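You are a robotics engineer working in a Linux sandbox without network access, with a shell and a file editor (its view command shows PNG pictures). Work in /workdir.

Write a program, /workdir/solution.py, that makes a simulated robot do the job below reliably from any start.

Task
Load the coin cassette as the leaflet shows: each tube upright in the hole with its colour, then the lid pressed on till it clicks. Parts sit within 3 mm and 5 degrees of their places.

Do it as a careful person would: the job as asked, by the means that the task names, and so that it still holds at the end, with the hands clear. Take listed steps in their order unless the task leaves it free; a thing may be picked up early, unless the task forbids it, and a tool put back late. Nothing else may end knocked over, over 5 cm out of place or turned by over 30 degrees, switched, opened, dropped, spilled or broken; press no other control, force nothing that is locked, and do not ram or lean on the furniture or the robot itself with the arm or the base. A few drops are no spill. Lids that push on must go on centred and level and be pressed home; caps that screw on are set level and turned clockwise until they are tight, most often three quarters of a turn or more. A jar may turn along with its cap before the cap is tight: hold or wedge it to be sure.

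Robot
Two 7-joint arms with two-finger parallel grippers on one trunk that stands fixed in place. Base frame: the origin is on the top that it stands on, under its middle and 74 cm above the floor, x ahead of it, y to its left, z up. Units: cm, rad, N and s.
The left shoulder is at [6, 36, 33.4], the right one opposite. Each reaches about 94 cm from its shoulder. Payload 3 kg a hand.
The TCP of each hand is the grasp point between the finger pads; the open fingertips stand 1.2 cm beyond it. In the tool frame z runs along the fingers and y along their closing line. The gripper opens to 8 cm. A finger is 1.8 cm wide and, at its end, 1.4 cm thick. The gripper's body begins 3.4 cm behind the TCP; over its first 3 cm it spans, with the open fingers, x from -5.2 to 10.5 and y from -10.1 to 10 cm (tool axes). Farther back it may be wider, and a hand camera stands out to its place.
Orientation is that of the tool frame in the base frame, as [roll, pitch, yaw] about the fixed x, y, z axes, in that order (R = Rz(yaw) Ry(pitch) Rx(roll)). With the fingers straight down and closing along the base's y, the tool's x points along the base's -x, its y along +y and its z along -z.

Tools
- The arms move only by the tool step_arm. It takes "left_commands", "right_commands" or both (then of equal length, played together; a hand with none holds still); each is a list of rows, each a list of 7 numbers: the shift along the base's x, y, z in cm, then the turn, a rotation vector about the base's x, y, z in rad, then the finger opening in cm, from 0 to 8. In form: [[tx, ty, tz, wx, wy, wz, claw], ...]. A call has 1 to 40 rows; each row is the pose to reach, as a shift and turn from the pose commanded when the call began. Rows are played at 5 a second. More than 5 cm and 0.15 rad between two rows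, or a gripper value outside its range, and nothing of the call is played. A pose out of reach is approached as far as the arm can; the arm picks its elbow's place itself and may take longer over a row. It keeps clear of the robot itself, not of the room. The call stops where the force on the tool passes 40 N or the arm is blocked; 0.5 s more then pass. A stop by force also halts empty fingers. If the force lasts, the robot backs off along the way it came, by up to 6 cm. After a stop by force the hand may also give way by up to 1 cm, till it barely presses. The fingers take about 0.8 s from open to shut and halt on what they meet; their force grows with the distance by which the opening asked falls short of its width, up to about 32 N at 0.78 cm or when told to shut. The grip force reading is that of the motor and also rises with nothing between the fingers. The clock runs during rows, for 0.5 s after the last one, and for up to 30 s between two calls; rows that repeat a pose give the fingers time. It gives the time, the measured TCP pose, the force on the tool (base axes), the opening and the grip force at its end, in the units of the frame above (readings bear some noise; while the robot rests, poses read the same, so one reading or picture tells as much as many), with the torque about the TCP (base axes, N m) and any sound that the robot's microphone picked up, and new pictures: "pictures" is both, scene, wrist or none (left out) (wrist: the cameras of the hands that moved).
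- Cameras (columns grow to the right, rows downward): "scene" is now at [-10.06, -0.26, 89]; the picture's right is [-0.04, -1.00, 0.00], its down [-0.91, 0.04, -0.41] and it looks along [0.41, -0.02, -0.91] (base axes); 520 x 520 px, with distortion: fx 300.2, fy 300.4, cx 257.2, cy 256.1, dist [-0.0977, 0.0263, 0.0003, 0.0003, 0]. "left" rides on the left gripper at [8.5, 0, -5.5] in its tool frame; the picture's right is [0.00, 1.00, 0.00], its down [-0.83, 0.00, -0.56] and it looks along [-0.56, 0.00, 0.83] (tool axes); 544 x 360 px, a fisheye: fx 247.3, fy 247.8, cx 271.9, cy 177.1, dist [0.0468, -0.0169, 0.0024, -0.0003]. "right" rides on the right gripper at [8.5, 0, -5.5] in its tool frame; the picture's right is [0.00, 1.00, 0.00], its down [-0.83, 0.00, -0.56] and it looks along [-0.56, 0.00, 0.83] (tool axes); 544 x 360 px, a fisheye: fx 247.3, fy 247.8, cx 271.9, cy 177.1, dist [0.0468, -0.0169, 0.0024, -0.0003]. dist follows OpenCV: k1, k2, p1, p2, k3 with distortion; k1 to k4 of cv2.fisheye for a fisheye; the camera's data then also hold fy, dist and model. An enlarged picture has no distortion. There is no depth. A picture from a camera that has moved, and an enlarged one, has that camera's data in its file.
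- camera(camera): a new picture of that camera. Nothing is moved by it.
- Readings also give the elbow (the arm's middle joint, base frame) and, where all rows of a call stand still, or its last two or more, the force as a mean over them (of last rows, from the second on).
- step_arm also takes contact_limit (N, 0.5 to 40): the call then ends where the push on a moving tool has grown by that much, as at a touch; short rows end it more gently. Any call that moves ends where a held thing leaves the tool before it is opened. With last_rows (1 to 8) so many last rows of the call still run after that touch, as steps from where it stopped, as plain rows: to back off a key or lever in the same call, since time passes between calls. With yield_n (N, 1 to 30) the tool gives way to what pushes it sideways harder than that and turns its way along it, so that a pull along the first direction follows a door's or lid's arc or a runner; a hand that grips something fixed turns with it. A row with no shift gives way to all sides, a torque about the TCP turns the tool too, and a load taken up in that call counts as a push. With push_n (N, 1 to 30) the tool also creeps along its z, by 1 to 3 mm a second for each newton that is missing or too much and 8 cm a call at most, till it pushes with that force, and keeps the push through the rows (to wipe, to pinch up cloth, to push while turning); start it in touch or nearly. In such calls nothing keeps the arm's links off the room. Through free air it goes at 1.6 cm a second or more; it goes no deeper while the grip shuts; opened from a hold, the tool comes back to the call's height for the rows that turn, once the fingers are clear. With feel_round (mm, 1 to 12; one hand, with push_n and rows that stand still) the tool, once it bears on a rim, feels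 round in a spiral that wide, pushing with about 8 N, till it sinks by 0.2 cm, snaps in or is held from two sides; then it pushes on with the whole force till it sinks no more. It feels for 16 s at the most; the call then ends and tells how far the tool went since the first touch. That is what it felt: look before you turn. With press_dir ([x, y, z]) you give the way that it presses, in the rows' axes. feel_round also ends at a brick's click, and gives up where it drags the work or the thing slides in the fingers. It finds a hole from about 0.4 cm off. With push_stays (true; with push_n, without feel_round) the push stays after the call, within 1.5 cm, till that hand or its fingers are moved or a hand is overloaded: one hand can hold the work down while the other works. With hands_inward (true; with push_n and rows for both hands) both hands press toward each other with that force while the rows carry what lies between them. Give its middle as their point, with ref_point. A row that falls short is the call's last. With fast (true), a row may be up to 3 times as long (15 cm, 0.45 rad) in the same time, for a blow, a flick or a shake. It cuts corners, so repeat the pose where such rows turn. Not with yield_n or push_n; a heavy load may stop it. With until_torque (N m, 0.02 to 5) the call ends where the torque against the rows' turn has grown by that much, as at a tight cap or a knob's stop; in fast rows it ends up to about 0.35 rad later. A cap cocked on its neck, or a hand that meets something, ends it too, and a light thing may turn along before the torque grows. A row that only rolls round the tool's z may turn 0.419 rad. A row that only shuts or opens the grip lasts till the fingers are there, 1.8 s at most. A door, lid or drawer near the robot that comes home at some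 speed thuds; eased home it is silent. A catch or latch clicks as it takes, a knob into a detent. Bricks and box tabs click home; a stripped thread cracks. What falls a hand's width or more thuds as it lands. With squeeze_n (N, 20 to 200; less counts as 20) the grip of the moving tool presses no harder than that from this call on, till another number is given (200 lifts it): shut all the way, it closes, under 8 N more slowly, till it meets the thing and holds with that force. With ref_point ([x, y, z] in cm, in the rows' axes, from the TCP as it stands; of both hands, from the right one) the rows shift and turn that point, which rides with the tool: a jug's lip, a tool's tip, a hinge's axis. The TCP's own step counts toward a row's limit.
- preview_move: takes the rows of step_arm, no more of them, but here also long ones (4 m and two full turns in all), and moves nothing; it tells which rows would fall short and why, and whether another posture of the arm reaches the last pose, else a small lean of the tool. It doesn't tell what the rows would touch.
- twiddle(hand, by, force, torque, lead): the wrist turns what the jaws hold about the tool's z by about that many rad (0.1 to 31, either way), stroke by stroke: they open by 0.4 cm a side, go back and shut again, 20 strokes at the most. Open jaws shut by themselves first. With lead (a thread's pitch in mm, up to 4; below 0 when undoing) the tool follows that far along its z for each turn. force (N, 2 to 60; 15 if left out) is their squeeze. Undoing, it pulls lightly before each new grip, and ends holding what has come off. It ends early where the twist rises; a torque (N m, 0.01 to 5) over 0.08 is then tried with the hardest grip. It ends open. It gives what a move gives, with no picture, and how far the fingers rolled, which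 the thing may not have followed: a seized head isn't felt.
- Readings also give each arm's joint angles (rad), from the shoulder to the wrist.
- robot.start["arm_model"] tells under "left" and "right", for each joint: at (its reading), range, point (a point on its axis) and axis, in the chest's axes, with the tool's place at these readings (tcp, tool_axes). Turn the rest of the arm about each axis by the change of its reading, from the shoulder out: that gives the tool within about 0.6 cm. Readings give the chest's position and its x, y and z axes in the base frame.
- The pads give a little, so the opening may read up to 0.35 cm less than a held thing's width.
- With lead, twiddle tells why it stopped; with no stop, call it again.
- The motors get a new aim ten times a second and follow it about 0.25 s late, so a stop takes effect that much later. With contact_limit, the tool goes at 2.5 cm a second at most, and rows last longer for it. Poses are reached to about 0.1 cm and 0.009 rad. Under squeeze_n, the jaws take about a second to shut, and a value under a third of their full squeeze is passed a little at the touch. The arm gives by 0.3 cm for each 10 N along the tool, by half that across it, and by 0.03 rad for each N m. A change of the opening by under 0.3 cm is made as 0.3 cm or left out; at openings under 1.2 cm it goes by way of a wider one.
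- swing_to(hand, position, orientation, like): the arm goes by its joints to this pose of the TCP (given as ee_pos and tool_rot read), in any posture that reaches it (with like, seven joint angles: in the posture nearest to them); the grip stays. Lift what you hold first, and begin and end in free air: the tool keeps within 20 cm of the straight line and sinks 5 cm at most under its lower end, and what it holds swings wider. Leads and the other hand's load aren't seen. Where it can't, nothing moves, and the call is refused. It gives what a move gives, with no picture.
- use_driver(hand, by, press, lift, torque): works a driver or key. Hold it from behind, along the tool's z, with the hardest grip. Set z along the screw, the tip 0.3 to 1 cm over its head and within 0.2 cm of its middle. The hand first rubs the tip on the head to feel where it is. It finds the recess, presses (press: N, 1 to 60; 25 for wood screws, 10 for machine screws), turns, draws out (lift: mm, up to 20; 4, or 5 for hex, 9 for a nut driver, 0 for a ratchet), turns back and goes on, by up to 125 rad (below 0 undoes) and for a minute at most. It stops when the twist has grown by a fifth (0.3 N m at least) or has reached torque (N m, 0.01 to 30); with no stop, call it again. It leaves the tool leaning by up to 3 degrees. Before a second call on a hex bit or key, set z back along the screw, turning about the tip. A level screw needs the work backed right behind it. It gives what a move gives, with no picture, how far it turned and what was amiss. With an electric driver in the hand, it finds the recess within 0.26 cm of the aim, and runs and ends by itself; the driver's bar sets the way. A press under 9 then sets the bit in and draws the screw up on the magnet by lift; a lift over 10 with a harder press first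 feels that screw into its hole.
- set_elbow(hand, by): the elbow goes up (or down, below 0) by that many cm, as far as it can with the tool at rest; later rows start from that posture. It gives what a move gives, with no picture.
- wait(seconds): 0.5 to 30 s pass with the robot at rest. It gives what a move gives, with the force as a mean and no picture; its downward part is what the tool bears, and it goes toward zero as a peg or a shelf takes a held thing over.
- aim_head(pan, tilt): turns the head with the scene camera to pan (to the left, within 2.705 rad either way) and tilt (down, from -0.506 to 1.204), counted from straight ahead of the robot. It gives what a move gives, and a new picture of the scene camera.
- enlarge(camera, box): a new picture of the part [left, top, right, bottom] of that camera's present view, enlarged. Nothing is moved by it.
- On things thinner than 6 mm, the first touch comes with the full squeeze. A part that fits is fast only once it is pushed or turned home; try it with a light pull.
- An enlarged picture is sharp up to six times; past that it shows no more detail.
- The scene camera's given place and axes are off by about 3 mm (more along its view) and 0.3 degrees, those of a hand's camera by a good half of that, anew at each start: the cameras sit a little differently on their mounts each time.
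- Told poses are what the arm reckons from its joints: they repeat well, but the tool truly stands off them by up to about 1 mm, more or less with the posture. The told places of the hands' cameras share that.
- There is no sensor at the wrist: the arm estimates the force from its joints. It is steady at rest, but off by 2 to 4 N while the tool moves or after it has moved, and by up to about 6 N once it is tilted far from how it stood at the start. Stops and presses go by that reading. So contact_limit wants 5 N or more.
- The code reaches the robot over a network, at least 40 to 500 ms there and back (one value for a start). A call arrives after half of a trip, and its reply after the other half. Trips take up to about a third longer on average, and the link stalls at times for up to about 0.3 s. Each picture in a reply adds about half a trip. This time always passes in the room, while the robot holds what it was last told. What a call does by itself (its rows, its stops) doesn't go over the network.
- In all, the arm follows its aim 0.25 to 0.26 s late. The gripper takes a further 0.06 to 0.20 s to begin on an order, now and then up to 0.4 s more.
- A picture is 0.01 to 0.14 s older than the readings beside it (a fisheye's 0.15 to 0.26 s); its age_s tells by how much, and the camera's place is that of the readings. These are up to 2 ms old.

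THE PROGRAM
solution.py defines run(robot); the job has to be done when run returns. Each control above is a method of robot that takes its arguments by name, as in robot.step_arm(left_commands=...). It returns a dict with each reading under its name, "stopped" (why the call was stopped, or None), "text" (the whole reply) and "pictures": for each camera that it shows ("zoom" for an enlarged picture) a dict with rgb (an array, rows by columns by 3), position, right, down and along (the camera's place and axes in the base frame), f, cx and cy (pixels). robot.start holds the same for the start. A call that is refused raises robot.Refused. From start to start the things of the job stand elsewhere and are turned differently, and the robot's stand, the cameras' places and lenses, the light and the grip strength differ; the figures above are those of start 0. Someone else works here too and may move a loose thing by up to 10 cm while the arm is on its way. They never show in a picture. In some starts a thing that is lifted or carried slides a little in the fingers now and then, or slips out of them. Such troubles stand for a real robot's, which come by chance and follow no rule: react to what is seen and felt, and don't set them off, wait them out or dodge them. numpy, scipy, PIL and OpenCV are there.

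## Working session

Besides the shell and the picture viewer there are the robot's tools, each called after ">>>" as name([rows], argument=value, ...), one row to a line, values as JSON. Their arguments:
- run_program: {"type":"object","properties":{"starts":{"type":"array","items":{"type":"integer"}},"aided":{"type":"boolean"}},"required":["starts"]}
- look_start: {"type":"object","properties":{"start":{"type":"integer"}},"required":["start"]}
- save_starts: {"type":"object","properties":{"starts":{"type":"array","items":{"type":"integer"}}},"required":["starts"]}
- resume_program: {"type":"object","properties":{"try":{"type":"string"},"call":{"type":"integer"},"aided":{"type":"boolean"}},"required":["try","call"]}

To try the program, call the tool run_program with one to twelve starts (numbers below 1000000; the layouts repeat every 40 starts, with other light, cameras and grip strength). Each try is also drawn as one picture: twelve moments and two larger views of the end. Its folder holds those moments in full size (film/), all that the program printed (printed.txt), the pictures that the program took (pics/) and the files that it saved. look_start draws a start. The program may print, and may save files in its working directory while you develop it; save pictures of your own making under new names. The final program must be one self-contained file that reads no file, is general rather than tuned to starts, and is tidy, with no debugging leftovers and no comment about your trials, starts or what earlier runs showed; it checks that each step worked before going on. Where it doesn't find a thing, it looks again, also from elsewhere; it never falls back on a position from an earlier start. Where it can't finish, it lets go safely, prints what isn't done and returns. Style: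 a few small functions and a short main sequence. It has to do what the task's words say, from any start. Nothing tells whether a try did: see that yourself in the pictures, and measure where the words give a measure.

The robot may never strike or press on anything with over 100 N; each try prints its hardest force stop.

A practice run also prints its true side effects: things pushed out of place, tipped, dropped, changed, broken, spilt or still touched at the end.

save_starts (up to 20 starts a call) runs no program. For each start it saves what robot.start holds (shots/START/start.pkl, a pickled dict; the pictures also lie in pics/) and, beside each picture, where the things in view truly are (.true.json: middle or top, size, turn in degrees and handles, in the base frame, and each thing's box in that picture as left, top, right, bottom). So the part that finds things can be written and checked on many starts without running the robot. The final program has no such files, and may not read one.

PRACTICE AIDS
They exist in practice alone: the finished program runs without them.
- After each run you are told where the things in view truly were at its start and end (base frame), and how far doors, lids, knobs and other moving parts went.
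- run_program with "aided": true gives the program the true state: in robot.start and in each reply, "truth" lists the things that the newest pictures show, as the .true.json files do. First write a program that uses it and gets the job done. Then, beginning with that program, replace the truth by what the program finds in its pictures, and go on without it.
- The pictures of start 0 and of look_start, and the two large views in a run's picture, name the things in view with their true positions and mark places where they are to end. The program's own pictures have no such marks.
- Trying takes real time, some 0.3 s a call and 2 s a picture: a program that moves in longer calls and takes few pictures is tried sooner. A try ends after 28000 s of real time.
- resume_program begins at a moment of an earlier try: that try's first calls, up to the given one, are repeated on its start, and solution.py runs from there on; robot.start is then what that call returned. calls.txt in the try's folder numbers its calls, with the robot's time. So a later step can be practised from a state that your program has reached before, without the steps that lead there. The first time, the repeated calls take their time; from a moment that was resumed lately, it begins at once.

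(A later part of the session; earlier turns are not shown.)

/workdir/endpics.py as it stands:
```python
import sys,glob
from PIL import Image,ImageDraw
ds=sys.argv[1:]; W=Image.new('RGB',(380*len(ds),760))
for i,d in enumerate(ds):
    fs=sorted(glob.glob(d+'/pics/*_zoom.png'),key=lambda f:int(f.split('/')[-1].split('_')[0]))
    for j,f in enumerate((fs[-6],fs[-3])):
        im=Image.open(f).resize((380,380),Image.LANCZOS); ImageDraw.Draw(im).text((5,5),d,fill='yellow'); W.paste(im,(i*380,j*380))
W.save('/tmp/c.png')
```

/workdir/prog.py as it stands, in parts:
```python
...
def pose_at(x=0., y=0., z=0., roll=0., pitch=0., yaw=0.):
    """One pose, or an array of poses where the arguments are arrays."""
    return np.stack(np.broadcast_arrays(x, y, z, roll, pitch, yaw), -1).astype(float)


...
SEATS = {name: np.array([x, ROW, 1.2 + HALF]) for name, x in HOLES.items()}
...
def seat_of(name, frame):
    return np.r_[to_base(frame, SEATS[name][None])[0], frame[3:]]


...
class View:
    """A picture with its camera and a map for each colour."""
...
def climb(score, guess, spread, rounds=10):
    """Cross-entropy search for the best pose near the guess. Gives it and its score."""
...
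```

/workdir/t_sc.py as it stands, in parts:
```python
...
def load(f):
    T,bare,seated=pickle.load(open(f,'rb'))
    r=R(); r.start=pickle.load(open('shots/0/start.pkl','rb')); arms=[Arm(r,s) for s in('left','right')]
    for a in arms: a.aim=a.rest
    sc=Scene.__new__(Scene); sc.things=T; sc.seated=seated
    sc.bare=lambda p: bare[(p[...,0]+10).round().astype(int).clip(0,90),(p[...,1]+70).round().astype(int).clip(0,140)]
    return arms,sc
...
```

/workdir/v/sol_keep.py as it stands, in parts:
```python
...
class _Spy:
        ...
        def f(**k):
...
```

View /tmp/c.png

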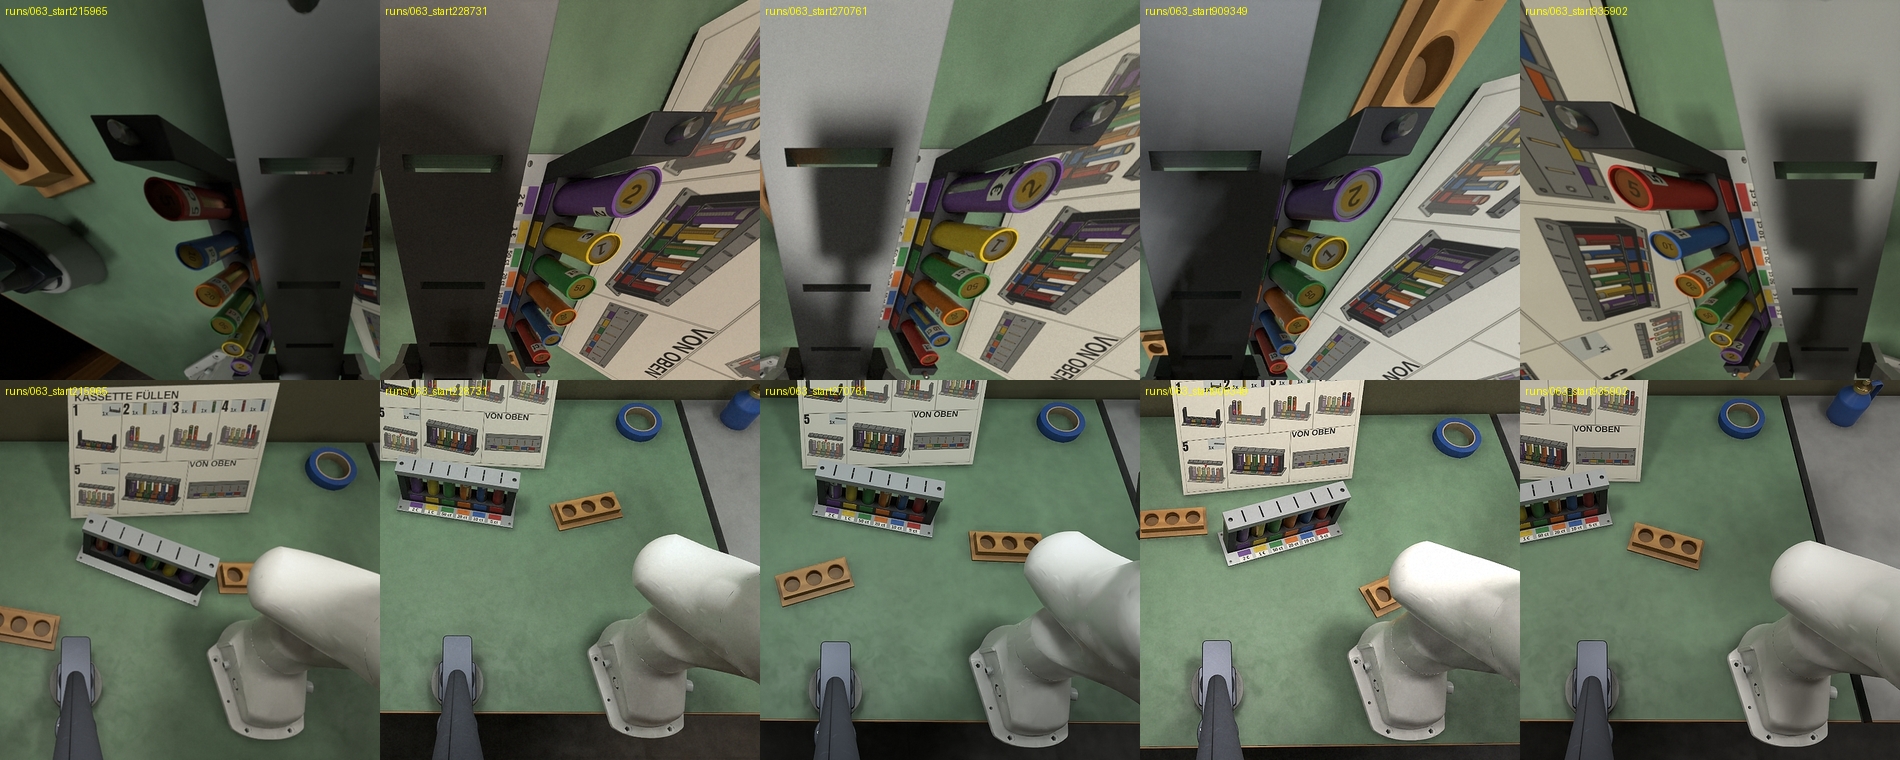

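>>> run_program(starts=[861115,942176,605967,623259,368792])

```text
start 861115: the program ran to its end; ended at 688 s after 331 calls; force stops 0; side effects: none; picture: runs/064_start861115/film.png
truly, at the start (base frame, cm): cassette frame middle [36.8, -8.7, 6.4], turned -89.0 degrees; two euro tube middle [13.0, -22.1, 5.3], turned -159.0 degrees; one euro tube middle [31.5, 14.7, 5.3], turned -154.0 degrees; fifty cent tube middle [48.4, -7.6, 5.3], turned -23.0 degrees; twenty cent tube middle [41.4, 13.4, 6.0], turned -85.0 degrees; ten cent tube middle [40.2, -31.6, 6.0], turned -67.0 degrees; five cent tube middle [43.3, 17.9, 6.0], turned -96.0 degrees; cassette lid middle [21.3, -5.5, 0.8], turned 65.0 degrees; leaflet middle [62.0, -20.4, 13.3], turned -90.0 degrees; tube stand middle [43.3, 17.9, 1.4], turned -113.0 degrees; tube stand middle [42.8, -35.6, 1.4], turned -58.0 degrees
truly, at the end (base frame, cm): cassette frame middle [36.8, -8.7, 6.4], turned -89.0 degrees; two euro tube middle [37.1, 0.8, 6.5], turned -101.0 degrees; one euro tube middle [37.1, -3.1, 6.5], turned -36.0 degrees; fifty cent tube middle [37.1, -6.8, 6.5], turned 67.0 degrees; twenty cent tube middle [37.2, -10.6, 6.5], turned -70.0 degrees; ten cent tube middle [37.2, -14.4, 6.5], turned -46.0 degrees; five cent tube middle [37.3, -18.2, 6.5], turned 162.0 degrees; cassette lid middle [37.2, -8.7, 12.7], turned 91.0 degrees
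done

start 942176: the program ran to its end; ended at 816 s after 355 calls; force stops 0; side effects: none; picture: runs/064_start942176/film.png
truly, at the start (base frame, cm): cassette frame middle [34.2, -16.7, 6.4], turned -88.0 degrees; one euro tube middle [34.7, 25.0, 5.3], turned 11.0 degrees; fifty cent tube middle [24.8, -21.0, 5.3], turned 34.0 degrees; twenty cent tube middle [36.3, 2.7, 6.0], turned -68.0 degrees; ten cent tube middle [22.2, -33.4, 6.0], turned -111.0 degrees; five cent tube middle [36.9, 7.4, 6.0], turned -79.0 degrees; cassette lid middle [15.8, 1.4, 0.8], turned -93.0 degrees; leaflet middle [57.1, -17.6, 13.3], turned -92.0 degrees; masking tape middle [60.8, -63.0, 1.3], turned -90.0 degrees; tube stand middle [21.1, -38.1, 1.4], turned -102.0 degrees
truly, at the end (base frame, cm): cassette frame middle [34.2, -16.7, 6.4], turned -88.0 degrees; two euro tube middle [34.3, -7.2, 6.5], turned 50.0 degrees; one euro tube middle [34.4, -11.0, 6.5], turned 79.0 degrees; fifty cent tube middle [34.5, -14.7, 6.5], turned 129.0 degrees; twenty cent tube middle [34.6, -18.5, 6.5], turned 81.0 degrees; ten cent tube middle [34.8, -22.3, 6.5], turned 122.0 degrees; five cent tube middle [34.9, -26.1, 6.5], turned -41.0 degrees; cassette lid middle [34.6, -16.6, 12.7], turned -88.0 degrees
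done

start 605967: the program ran to its end; ended at 849 s after 528 calls; force stops 0; side effects: none; picture: runs/064_start605967/film.png
truly, at the start (base frame, cm): cassette frame middle [23.9, -17.6, 6.4], turned 174.0 degrees; two euro tube middle [19.4, -32.9, 5.3], turned 74.0 degrees; one euro tube middle [41.1, -5.3, 5.3], turned -164.0 degrees; fifty cent tube middle [41.9, -38.3, 5.3], turned -111.0 degrees; twenty cent tube middle [35.8, 12.1, 6.0], turned -58.0 degrees; ten cent tube middle [31.9, -35.3, 6.0], turned -104.0 degrees; five cent tube middle [35.5, 16.8, 6.0], turned -69.0 degrees; cassette lid middle [24.0, 11.6, 0.8], turned 101.0 degrees; leaflet middle [56.3, -14.8, 13.3], turned -91.0 degrees; tube stand middle [35.5, 16.8, 1.4], turned -86.0 degrees; tube stand middle [31.5, -40.1, 1.4], turned -95.0 degrees; masking tape middle [65.8, -58.0, 1.3], turned -90.0 degrees
truly, at the end (base frame, cm): cassette frame middle [23.9, -17.6, 6.4], turned 174.0 degrees; two euro tube middle [33.3, -19.0, 6.5], turned -78.0 degrees; one euro tube middle [29.5, -18.6, 6.5], turned 177.0 degrees; fifty cent tube middle [25.7, -18.2, 6.5], turned -162.0 degrees; twenty cent tube middle [22.0, -17.8, 6.5], turned -160.0 degrees; ten cent tube middle [18.2, -17.4, 6.5], turned 115.0 degrees; five cent tube middle [14.4, -17.0, 6.5], turned -62.0 degrees; cassette lid middle [23.9, -18.0, 12.7], turned -6.0 degrees
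done

start 623259: the program ran to its end; ended at 2074 s after 1120 calls; force stops 0; side effects: none; picture: runs/064_start623259/film.png
truly, at the start (base frame, cm): cassette frame middle [25.6, -7.5, 6.4], turned -89.0 degrees; two euro tube middle [36.6, -12.4, 5.3], turned -97.0 degrees; one euro tube middle [14.0, 11.6, 5.3], turned -38.0 degrees; fifty cent tube middle [14.6, -26.9, 5.3], turned -68.0 degrees; twenty cent tube middle [34.0, 13.9, 6.0], turned -67.0 degrees; ten cent tube middle [32.6, -28.4, 6.0], turned -96.0 degrees; five cent tube middle [34.4, 18.7, 6.0], turned -78.0 degrees; cassette lid middle [15.8, -8.1, 0.8], turned -88.0 degrees; leaflet middle [50.4, -0.9, 13.3], turned -90.0 degrees; tube stand middle [34.4, 18.7, 1.4], turned -95.0 degrees; tube stand middle [32.8, -33.2, 1.4], turned -87.0 degrees
truly, at the end (base frame, cm): cassette frame middle [25.6, -7.5, 6.4], turned -89.0 degrees; two euro tube middle [25.8, 2.1, 6.5], turned -175.0 degrees; one euro tube middle [25.9, -1.8, 6.5], turned -39.0 degrees; fifty cent tube middle [26.0, -5.6, 6.5], turned -10.0 degrees; twenty cent tube middle [26.0, -9.4, 6.5], turned 80.0 degrees; ten cent tube middle [26.1, -13.2, 6.5], turned -59.0 degrees; five cent tube middle [26.2, -17.0, 6.5], turned -31.0 degrees; cassette lid middle [26.0, -7.5, 12.7], turned -89.0 degrees
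stopped in row 6 (right hand): the held thing left the tool; the commanded pose is now the measured one
stopped in row 9 (left hand): the held thing left the tool; the commanded pose is now the measured one
stopped in row 20 (right hand): the held thing left the tool; the commanded pose is now the measured one
stopped in row 14 (right hand): the held thing left the tool; the commanded pose is now the measured one
stopped in row 6 (right hand): the held thing left the tool; the commanded pose is now the measured one
stopped in row 18 (right hand): the held thing left the tool; the commanded pose is now the measured one
stopped in row 20 (right hand): the held thing left the tool; the commanded pose is now the measured one
stopped in row 7 (left hand): the held thing left the tool; the commanded pose is now the measured one
done

start 368792: the program ran to its end; ended at 1292 s after 532 calls; force stops 0; side effects: none; picture: runs/064_start368792/film.png
truly, at the start (base frame, cm): cassette frame middle [35.1, -9.1, 6.4], turned -90.0 degrees; two euro tube middle [24.1, -43.5, 5.3], turned 177.0 degrees; one euro tube middle [44.9, -1.2, 5.3], turned -27.0 degrees; fifty cent tube middle [17.6, -29.2, 5.3], turned -61.0 degrees; twenty cent tube middle [29.8, 14.1, 6.0], turned -72.0 degrees; ten cent tube middle [32.8, -30.5, 6.0], turned -64.0 degrees; five cent tube middle [30.7, 18.8, 6.0], turned -83.0 degrees; cassette lid middle [20.7, -8.4, 0.8], turned 107.0 degrees; leaflet middle [60.7, -19.0, 13.3], turned -83.0 degrees; tube stand middle [30.7, 18.8, 1.4], turned -100.0 degrees; tube stand middle [35.6, -34.4, 1.4], turned -55.0 degrees
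truly, at the end (base frame, cm): cassette frame middle [35.1, -9.1, 6.4], turned -90.0 degrees; two euro tube middle [35.5, 0.5, 6.5], turned -169.0 degrees; one euro tube middle [35.5, -3.4, 6.5], turned 56.0 degrees; fifty cent tube middle [35.5, -7.2, 6.5], turned -72.0 degrees; twenty cent tube middle [35.5, -11.0, 6.5], turned -59.0 degrees; ten cent tube middle [35.4, -14.7, 6.5], turned -2.0 degrees; five cent tube middle [35.4, -18.6, 6.5], turned -154.0 degrees; cassette lid middle [35.5, -9.1, 12.7], turned -90.0 degrees
stopped in row 22 (right hand): the held thing left the tool; the commanded pose is now the measured one
lid: something is in the way of the fingers
lid: it was moved
done
```

```bash
cd /workdir; python endpics.py runs/064*; cmp solution.py prog.py && cmp solution.py runs/064_start368792/solution.py && cmp solution.py runs/061_start35/solution.py && echo same; grep -c 'left the tool' runs/06[1-4]*/printed.txt | grep -v ':0'; cat runs/06[1-4]*/printed.txt | sed 's/stopped in.*hand)//' | sort | uniq -c; python - <<'E'
import numpy as np
from prog import *
D='''36.8 -8.7 -89 37.1 .8 37.1 -3 37.1 -6.8 37.2 -10.6 37.2 -14.4 37.2 -18.2 37.2 -8.7
34.9 -10.6 -87 34.8 -1.1 35 -4.9 35.2 -8.7 35.4 -12.5 35.6 -16.3 35.9 -20 35.3 -10.6
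42.6 -10.7 -97 44.2 -1.3 43.8 -5.1 43.3 -8.8 42.7 -12.6 42.3 -16.4 41.8 -20.2 43 -10.7
40 8.8 -107 43.2 17.7 42.1 14.1 40.9 10.4 39.8 6.9 38.7 3.2 37.5 -.4 40.3 8.7
31.3 15.2 -13 22.2 17.8 25.9 16.9 29.6 16 33.2 15.2 37 14.3 40.7 13.5 31.4 15.6
23.9 -17.6 174 33.3 -19 29.5 -18.6 25.8 -18.2 22 -17.8 18.2 -17.4 14.5 -16.9 23.9 -18
34.9 -10.6 -87 34.7 -1.1 34.9 -4.9 35.2 -8.7 35.4 -12.5 35.6 -16.2 35.9 -20 35.3 -10.6
40.1 -1 -79 38.7 8.4 39.4 4.7 40.2 1 40.9 -2.7 41.6 -6.5 42.4 -10.2 40.5 -.9
24.9 -6.5 -92 25.7 2.9 25.5 -.8 25.4 -4.6 25.2 -8.5 25.1 -12.3 24.9 -16.1 25.3 -6.6
40 8.8 -107 43.1 17.7 42 14.1 40.9 10.5 39.8 6.8 38.6 3.2 37.5 -.4 40.3 8.7
39.9 -8.9 -102 42.2 .2 41.4 -3.5 40.7 -7.2 39.9 -10.8 39.1 -14.6 38.3 -18.3 40.3 -9
36.7 10 -77 35 19.3 35.8 15.7 36.7 12 37.5 8.3 38.4 4.5 39.3 .9 37.1 10.1
41.2 .2 -100 43.2 9.5 42.5 5.7 41.9 2 41.2 -1.8 40.6 -5.5 39.9 -9.2 41.6 .1
25.2 -14.5 68 21.2 -23.2 22.7 -19.7 24.1 -16.1 25.5 -12.6 27 -9.1 28.4 -5.6 24.8 -14.4
33.8 -15 -74 31.6 -5.8 32.6 -9.4 33.7 -13 34.8 -16.7 35.8 -20.3 36.8 -23.9 34.2 -14.9
36.8 -8.7 -89 37.1 .8 37.1 -3.1 37.1 -6.8 37.2 -10.6 37.2 -14.4 37.3 -18.2 37.2 -8.7
34.2 -16.7 -88 34.3 -7.2 34.4 -11 34.5 -14.7 34.6 -18.5 34.8 -22.3 34.9 -26.1 34.6 -16.6
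23.9 -17.6 174 33.3 -19 29.5 -18.6 25.7 -18.2 22 -17.8 18.2 -17.4 14.4 -17 23.9 -18
25.6 -7.5 -89 25.8 2.1 25.9 -1.8 26 -5.6 26 -9.4 26.1 -13.2 26.2 -17 26 -7.5
35.1 -9.1 -90 35.5 .5 35.5 -3.4 35.5 -7.2 35.5 -11 35.4 -14.7 35.4 -18.6 35.5 -9.1'''
E=[]
for l in D.split('\n'):
    v=np.array(l.split(),float); f=pose_at(v[0],v[1],yaw=np.radians(v[2]))
    E.append(np.linalg.norm(np.array([seat_of(n,f)[:2] for n in SEATS])-v[3:].reshape(7,2),axis=1).max())
print(len(E),'worst mm',round(10*max(E),1))
E
```

```text
same
runs/061_start37/printed.txt:1
runs/061_start39/printed.txt:1
runs/062_start265247/printed.txt:1
runs/062_start700358/printed.txt:1
runs/063_start228731/printed.txt:1
runs/063_start270761/printed.txt:1
runs/063_start935902/printed.txt:2
runs/064_start368792/printed.txt:1
runs/064_start623259/printed.txt:8
     17 : the held thing left the tool; the commanded pose is now the measured one
      1 blue: the fingers did not get it
     20 done
      1 lid: it was moved
      2 lid: something is in the way of the fingers
20 worst mm 1.7
```

View /tmp/c.png

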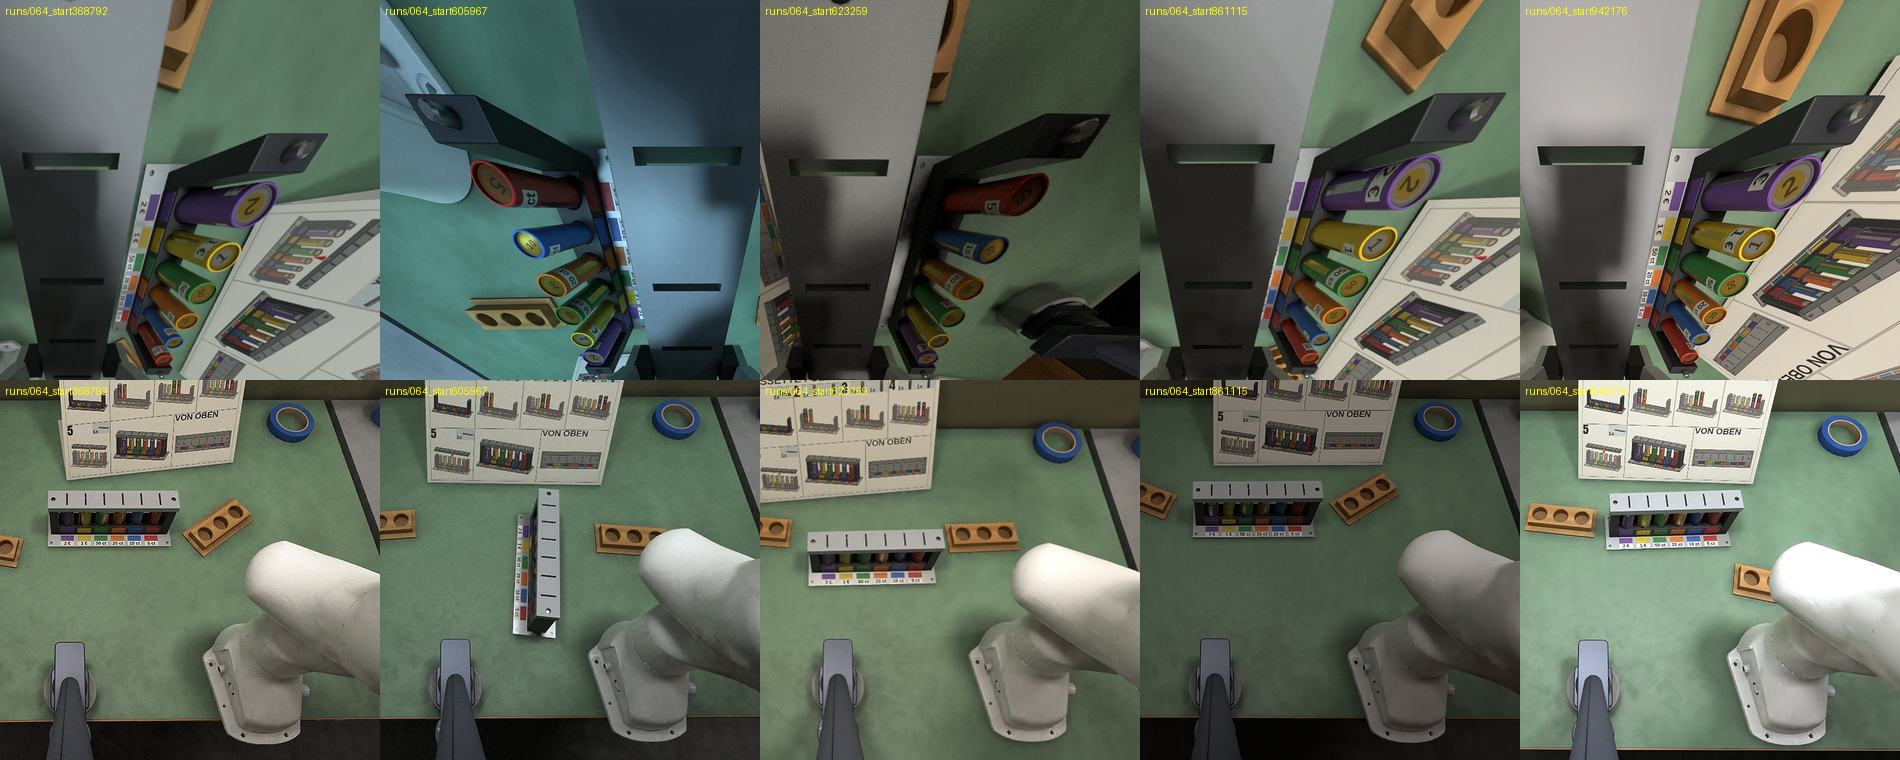

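```bash
cd /workdir && python - <<'E'
import glob,numpy as np
from PIL import Image,ImageDraw
ds=sorted(glob.glob('runs/06[1-4]*')); W=Image.new('RGB',(1920,1200))
for i,d in enumerate(ds):
    fs=sorted(glob.glob(d+'/pics/*_zoom.png'),key=lambda f:int(f.split('/')[-1].split('_')[0]))
    for j in (0,1):
        a,b=(np.array(Image.open(f).convert('L').resize((240,240),Image.LANCZOS),float) for f in (fs[j],fs[-4+j])); a*=120/a.mean(); b*=120/b.mean()
        im=Image.fromarray(np.dstack([a,b,b]).clip(0,255).astype('uint8'))
        if not j: ImageDraw.Draw(im).text((5,5),d[5:],fill='yellow')
        W.paste(im,(i%4*480+j*240,i//4*240))
W.save('/tmp/c.png')
E
```

```text
(no output)
```

View /tmp/c.png

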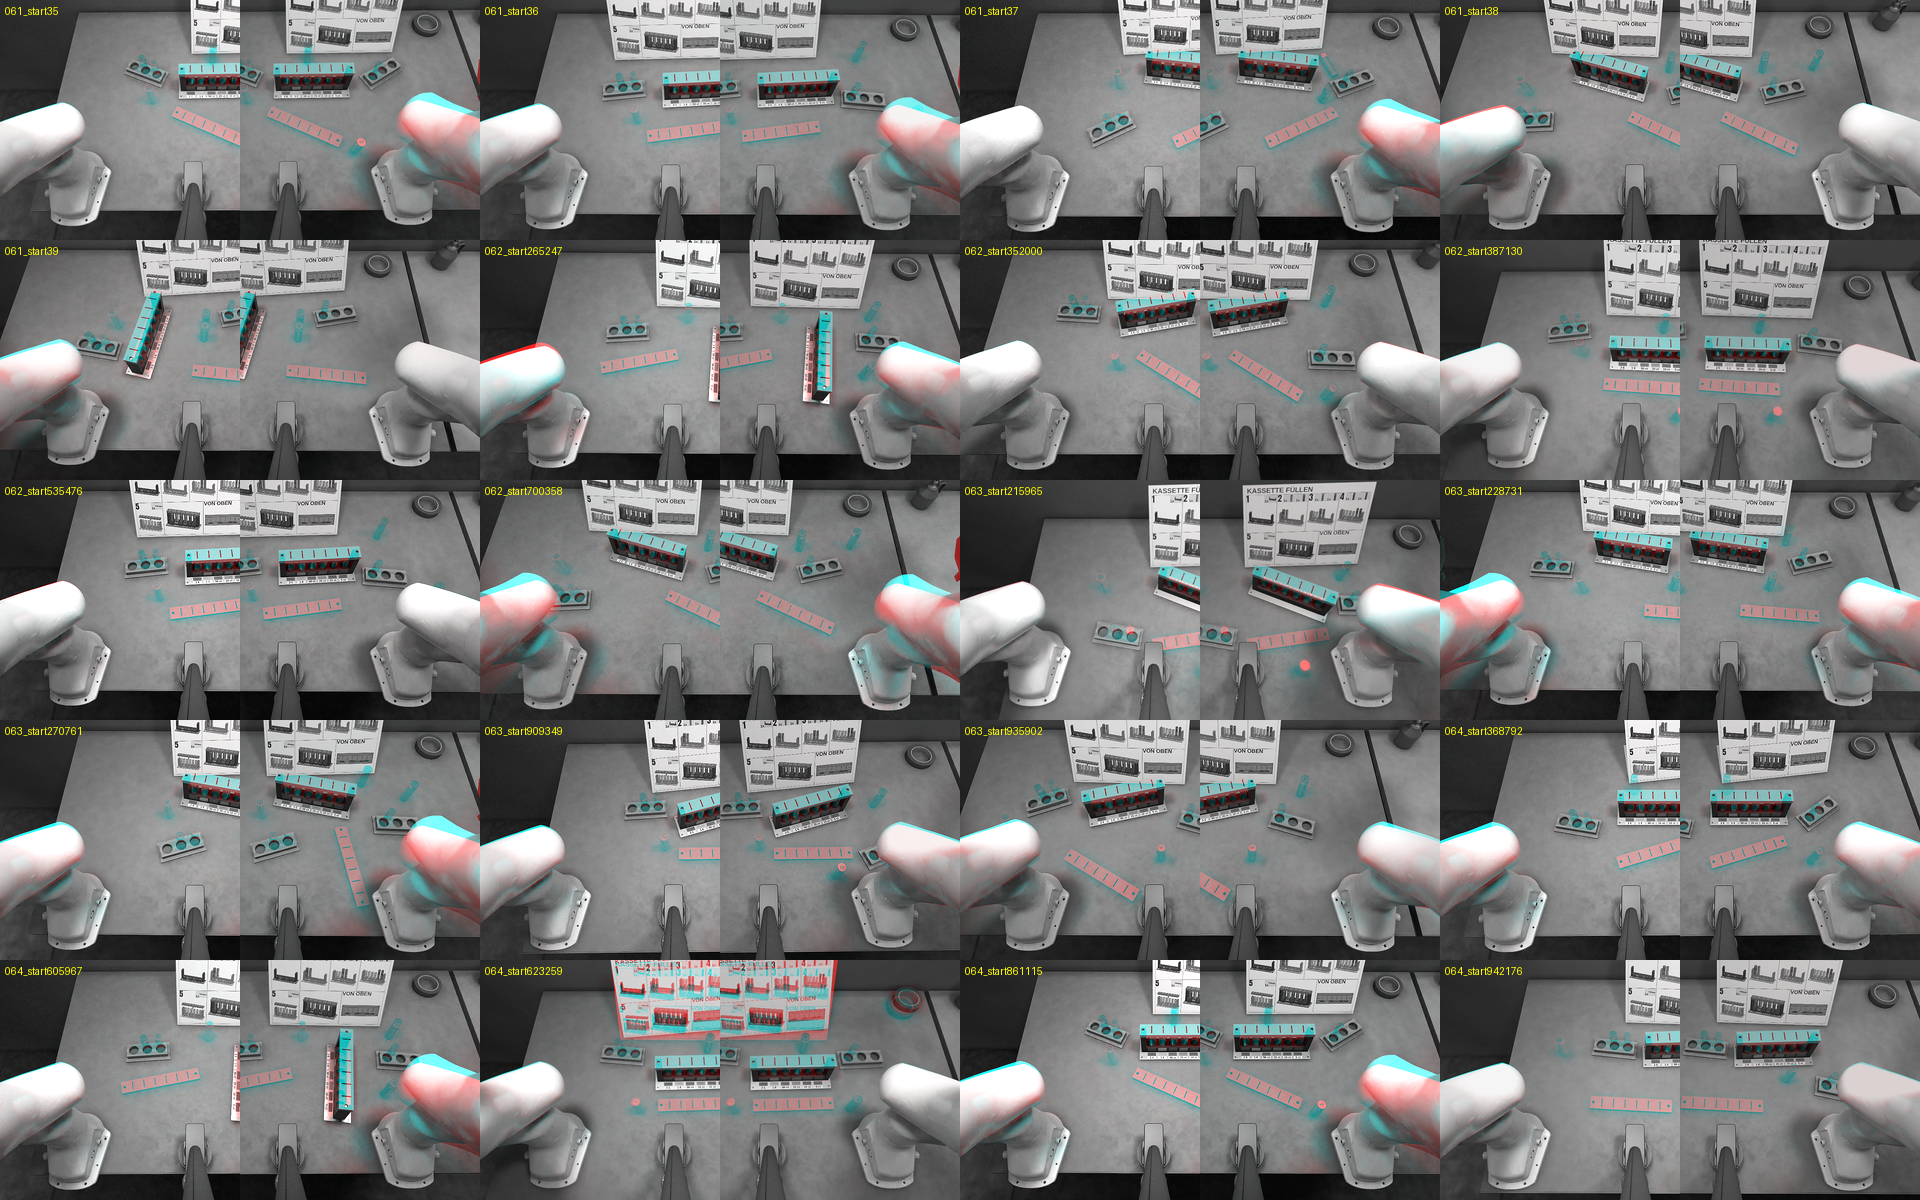

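```bash
cd /workdir && export OMP_NUM_THREADS=1 && timeout 500 python - <<'E'
import glob,json,numpy as np
from PIL import Image,ImageDraw
from prog import *
np.set_printoptions(precision=2,suppress=True)
d='runs/064_start623259'
fs=sorted(glob.glob(d+'/pics/*_zoom.png'),key=lambda f:int(f.split('/')[-1].split('_')[0]))
H=[f for f in fs if json.load(open(f[:-3]+'json'))['position'][2]>80]
def V(f):
    p=json.load(open(f[:-3]+'json')); p['rgb']=np.array(Image.open(f).convert('RGB')); p.setdefault('f',p.get('fx')); return View(p)
W=Image.new('RGB',(1890,1080)); last=None
for i,(a,b) in enumerate(zip(H[::2],H[1::2])):
    vs=[V(a),V(b)]
    l=climb(partial(likeness,vs,'leaflet'),pose_at(42,-.5),pose_at(1.5,1.5,yaw=.08))[0]; t=climb(partial(likeness,vs,'tape'),pose_at(55,-52),pose_at(1.5,1.5))[0]
    now=np.r_[l[:2],np.degrees(l[5]),t[:2]]
    if last is None or abs(now-last)[[0,1,3,4]].max()>.7 or b==H[-1]: print(i,b[-13:],now); last=now
    im=Image.open(b).resize((270,270),Image.LANCZOS); ImageDraw.Draw(im).text((5,255),str(i),fill='yellow'); W.paste(im,(i%7*270,i//7*270))
W.save('/tmp/c.png')
E
```

```text
0 /013_zoom.png [ 41.64  -0.91  -0.01  55.98 -53.79]
2 /107_zoom.png [ 41.56  -2.02   1.69  55.98 -53.79]
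7 /366_zoom.png [ 41.54  -2.02   1.66  54.78 -48.45]
8 /411_zoom.png [ 41.41  -1.28  -0.77  54.66 -48.48]
9 /448_zoom.png [ 41.54  -2.02   1.64  54.79 -48.44]
10 /496_zoom.png [ 41.41  -1.28  -0.77  54.78 -48.44]
11 /561_zoom.png [ 41.51  -2.02   1.5   54.78 -48.45]
15 /813_zoom.png [ 43.47  -1.99   5.23  59.38 -57.18]
16 /856_zoom.png [ 43.47  -1.95   5.24  54.91 -48.34]
19 1023_zoom.png [ 43.47  -2.02   5.27  59.39 -57.18]
20 1056_zoom.png [ 43.47  -1.96   5.22  54.9  -48.34]
23 1177_zoom.png [ 43.47  -1.96   5.23  54.91 -48.34]
```

View /tmp/c.png

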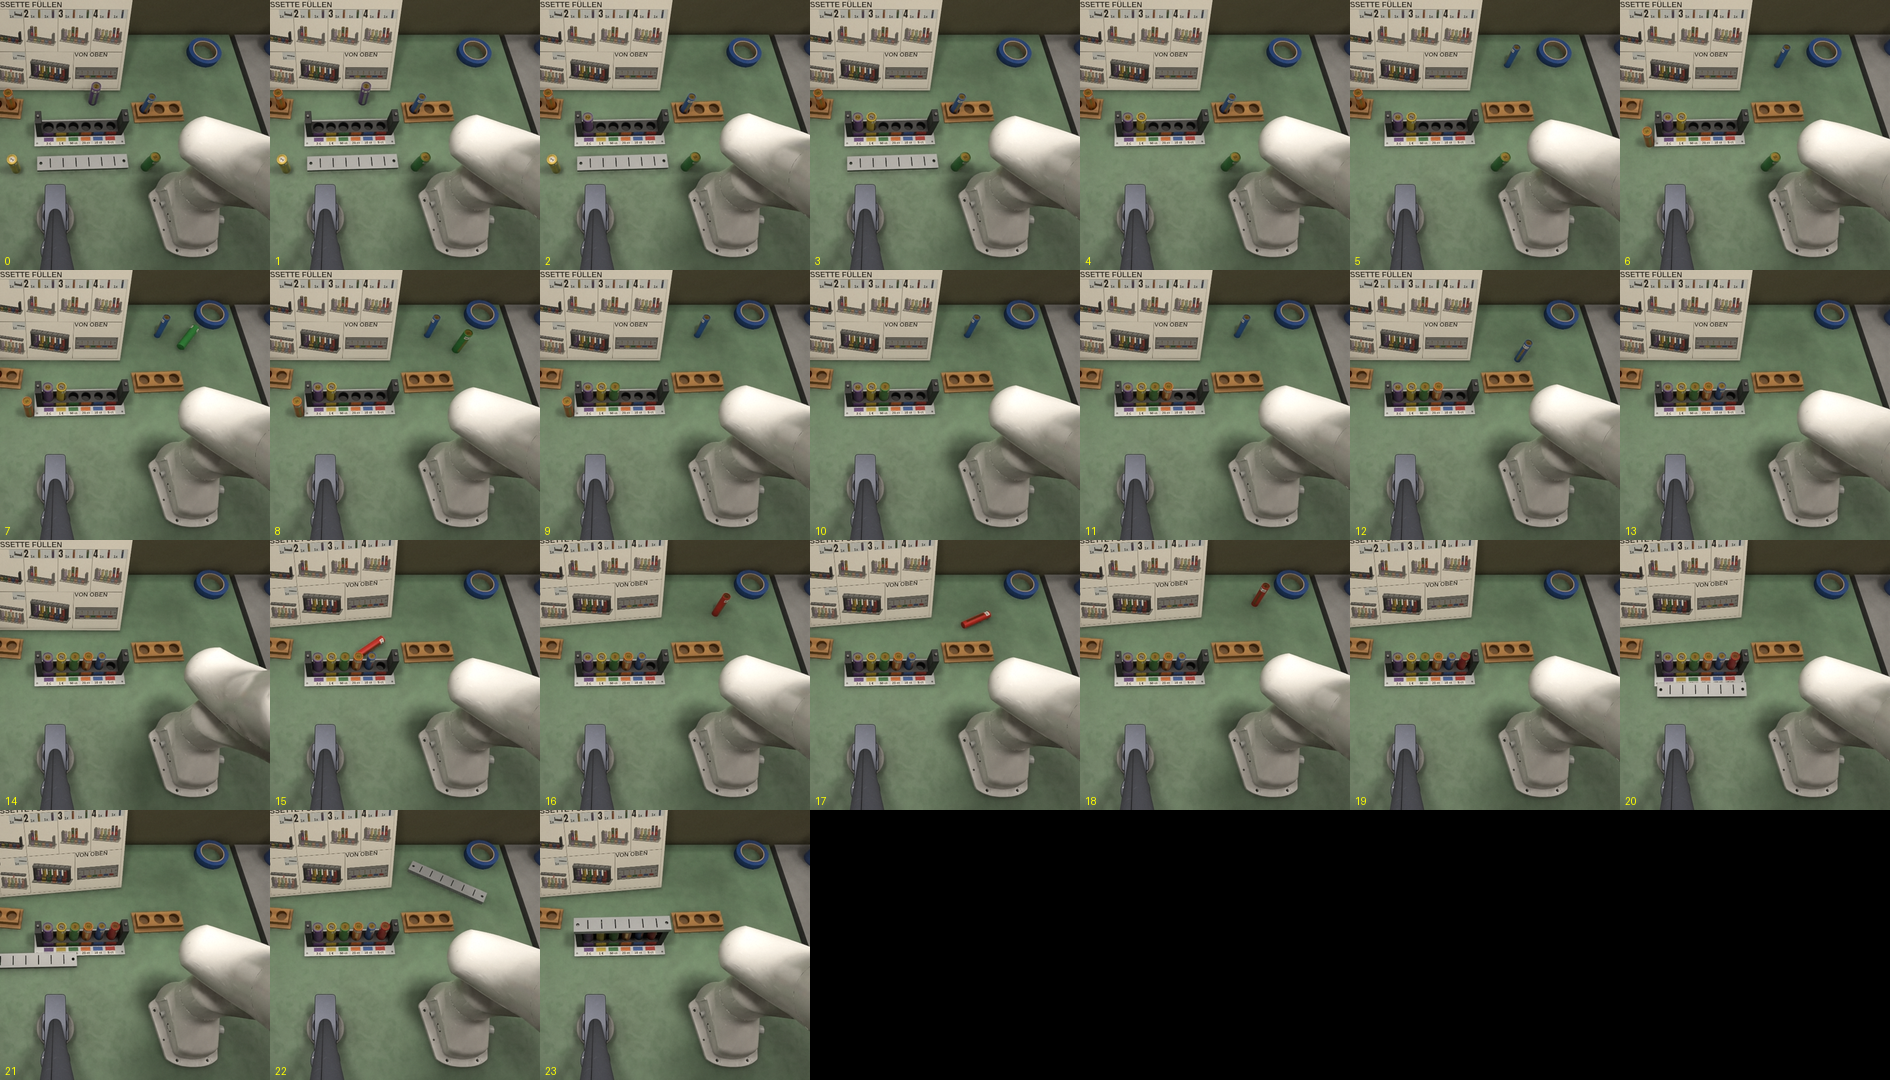

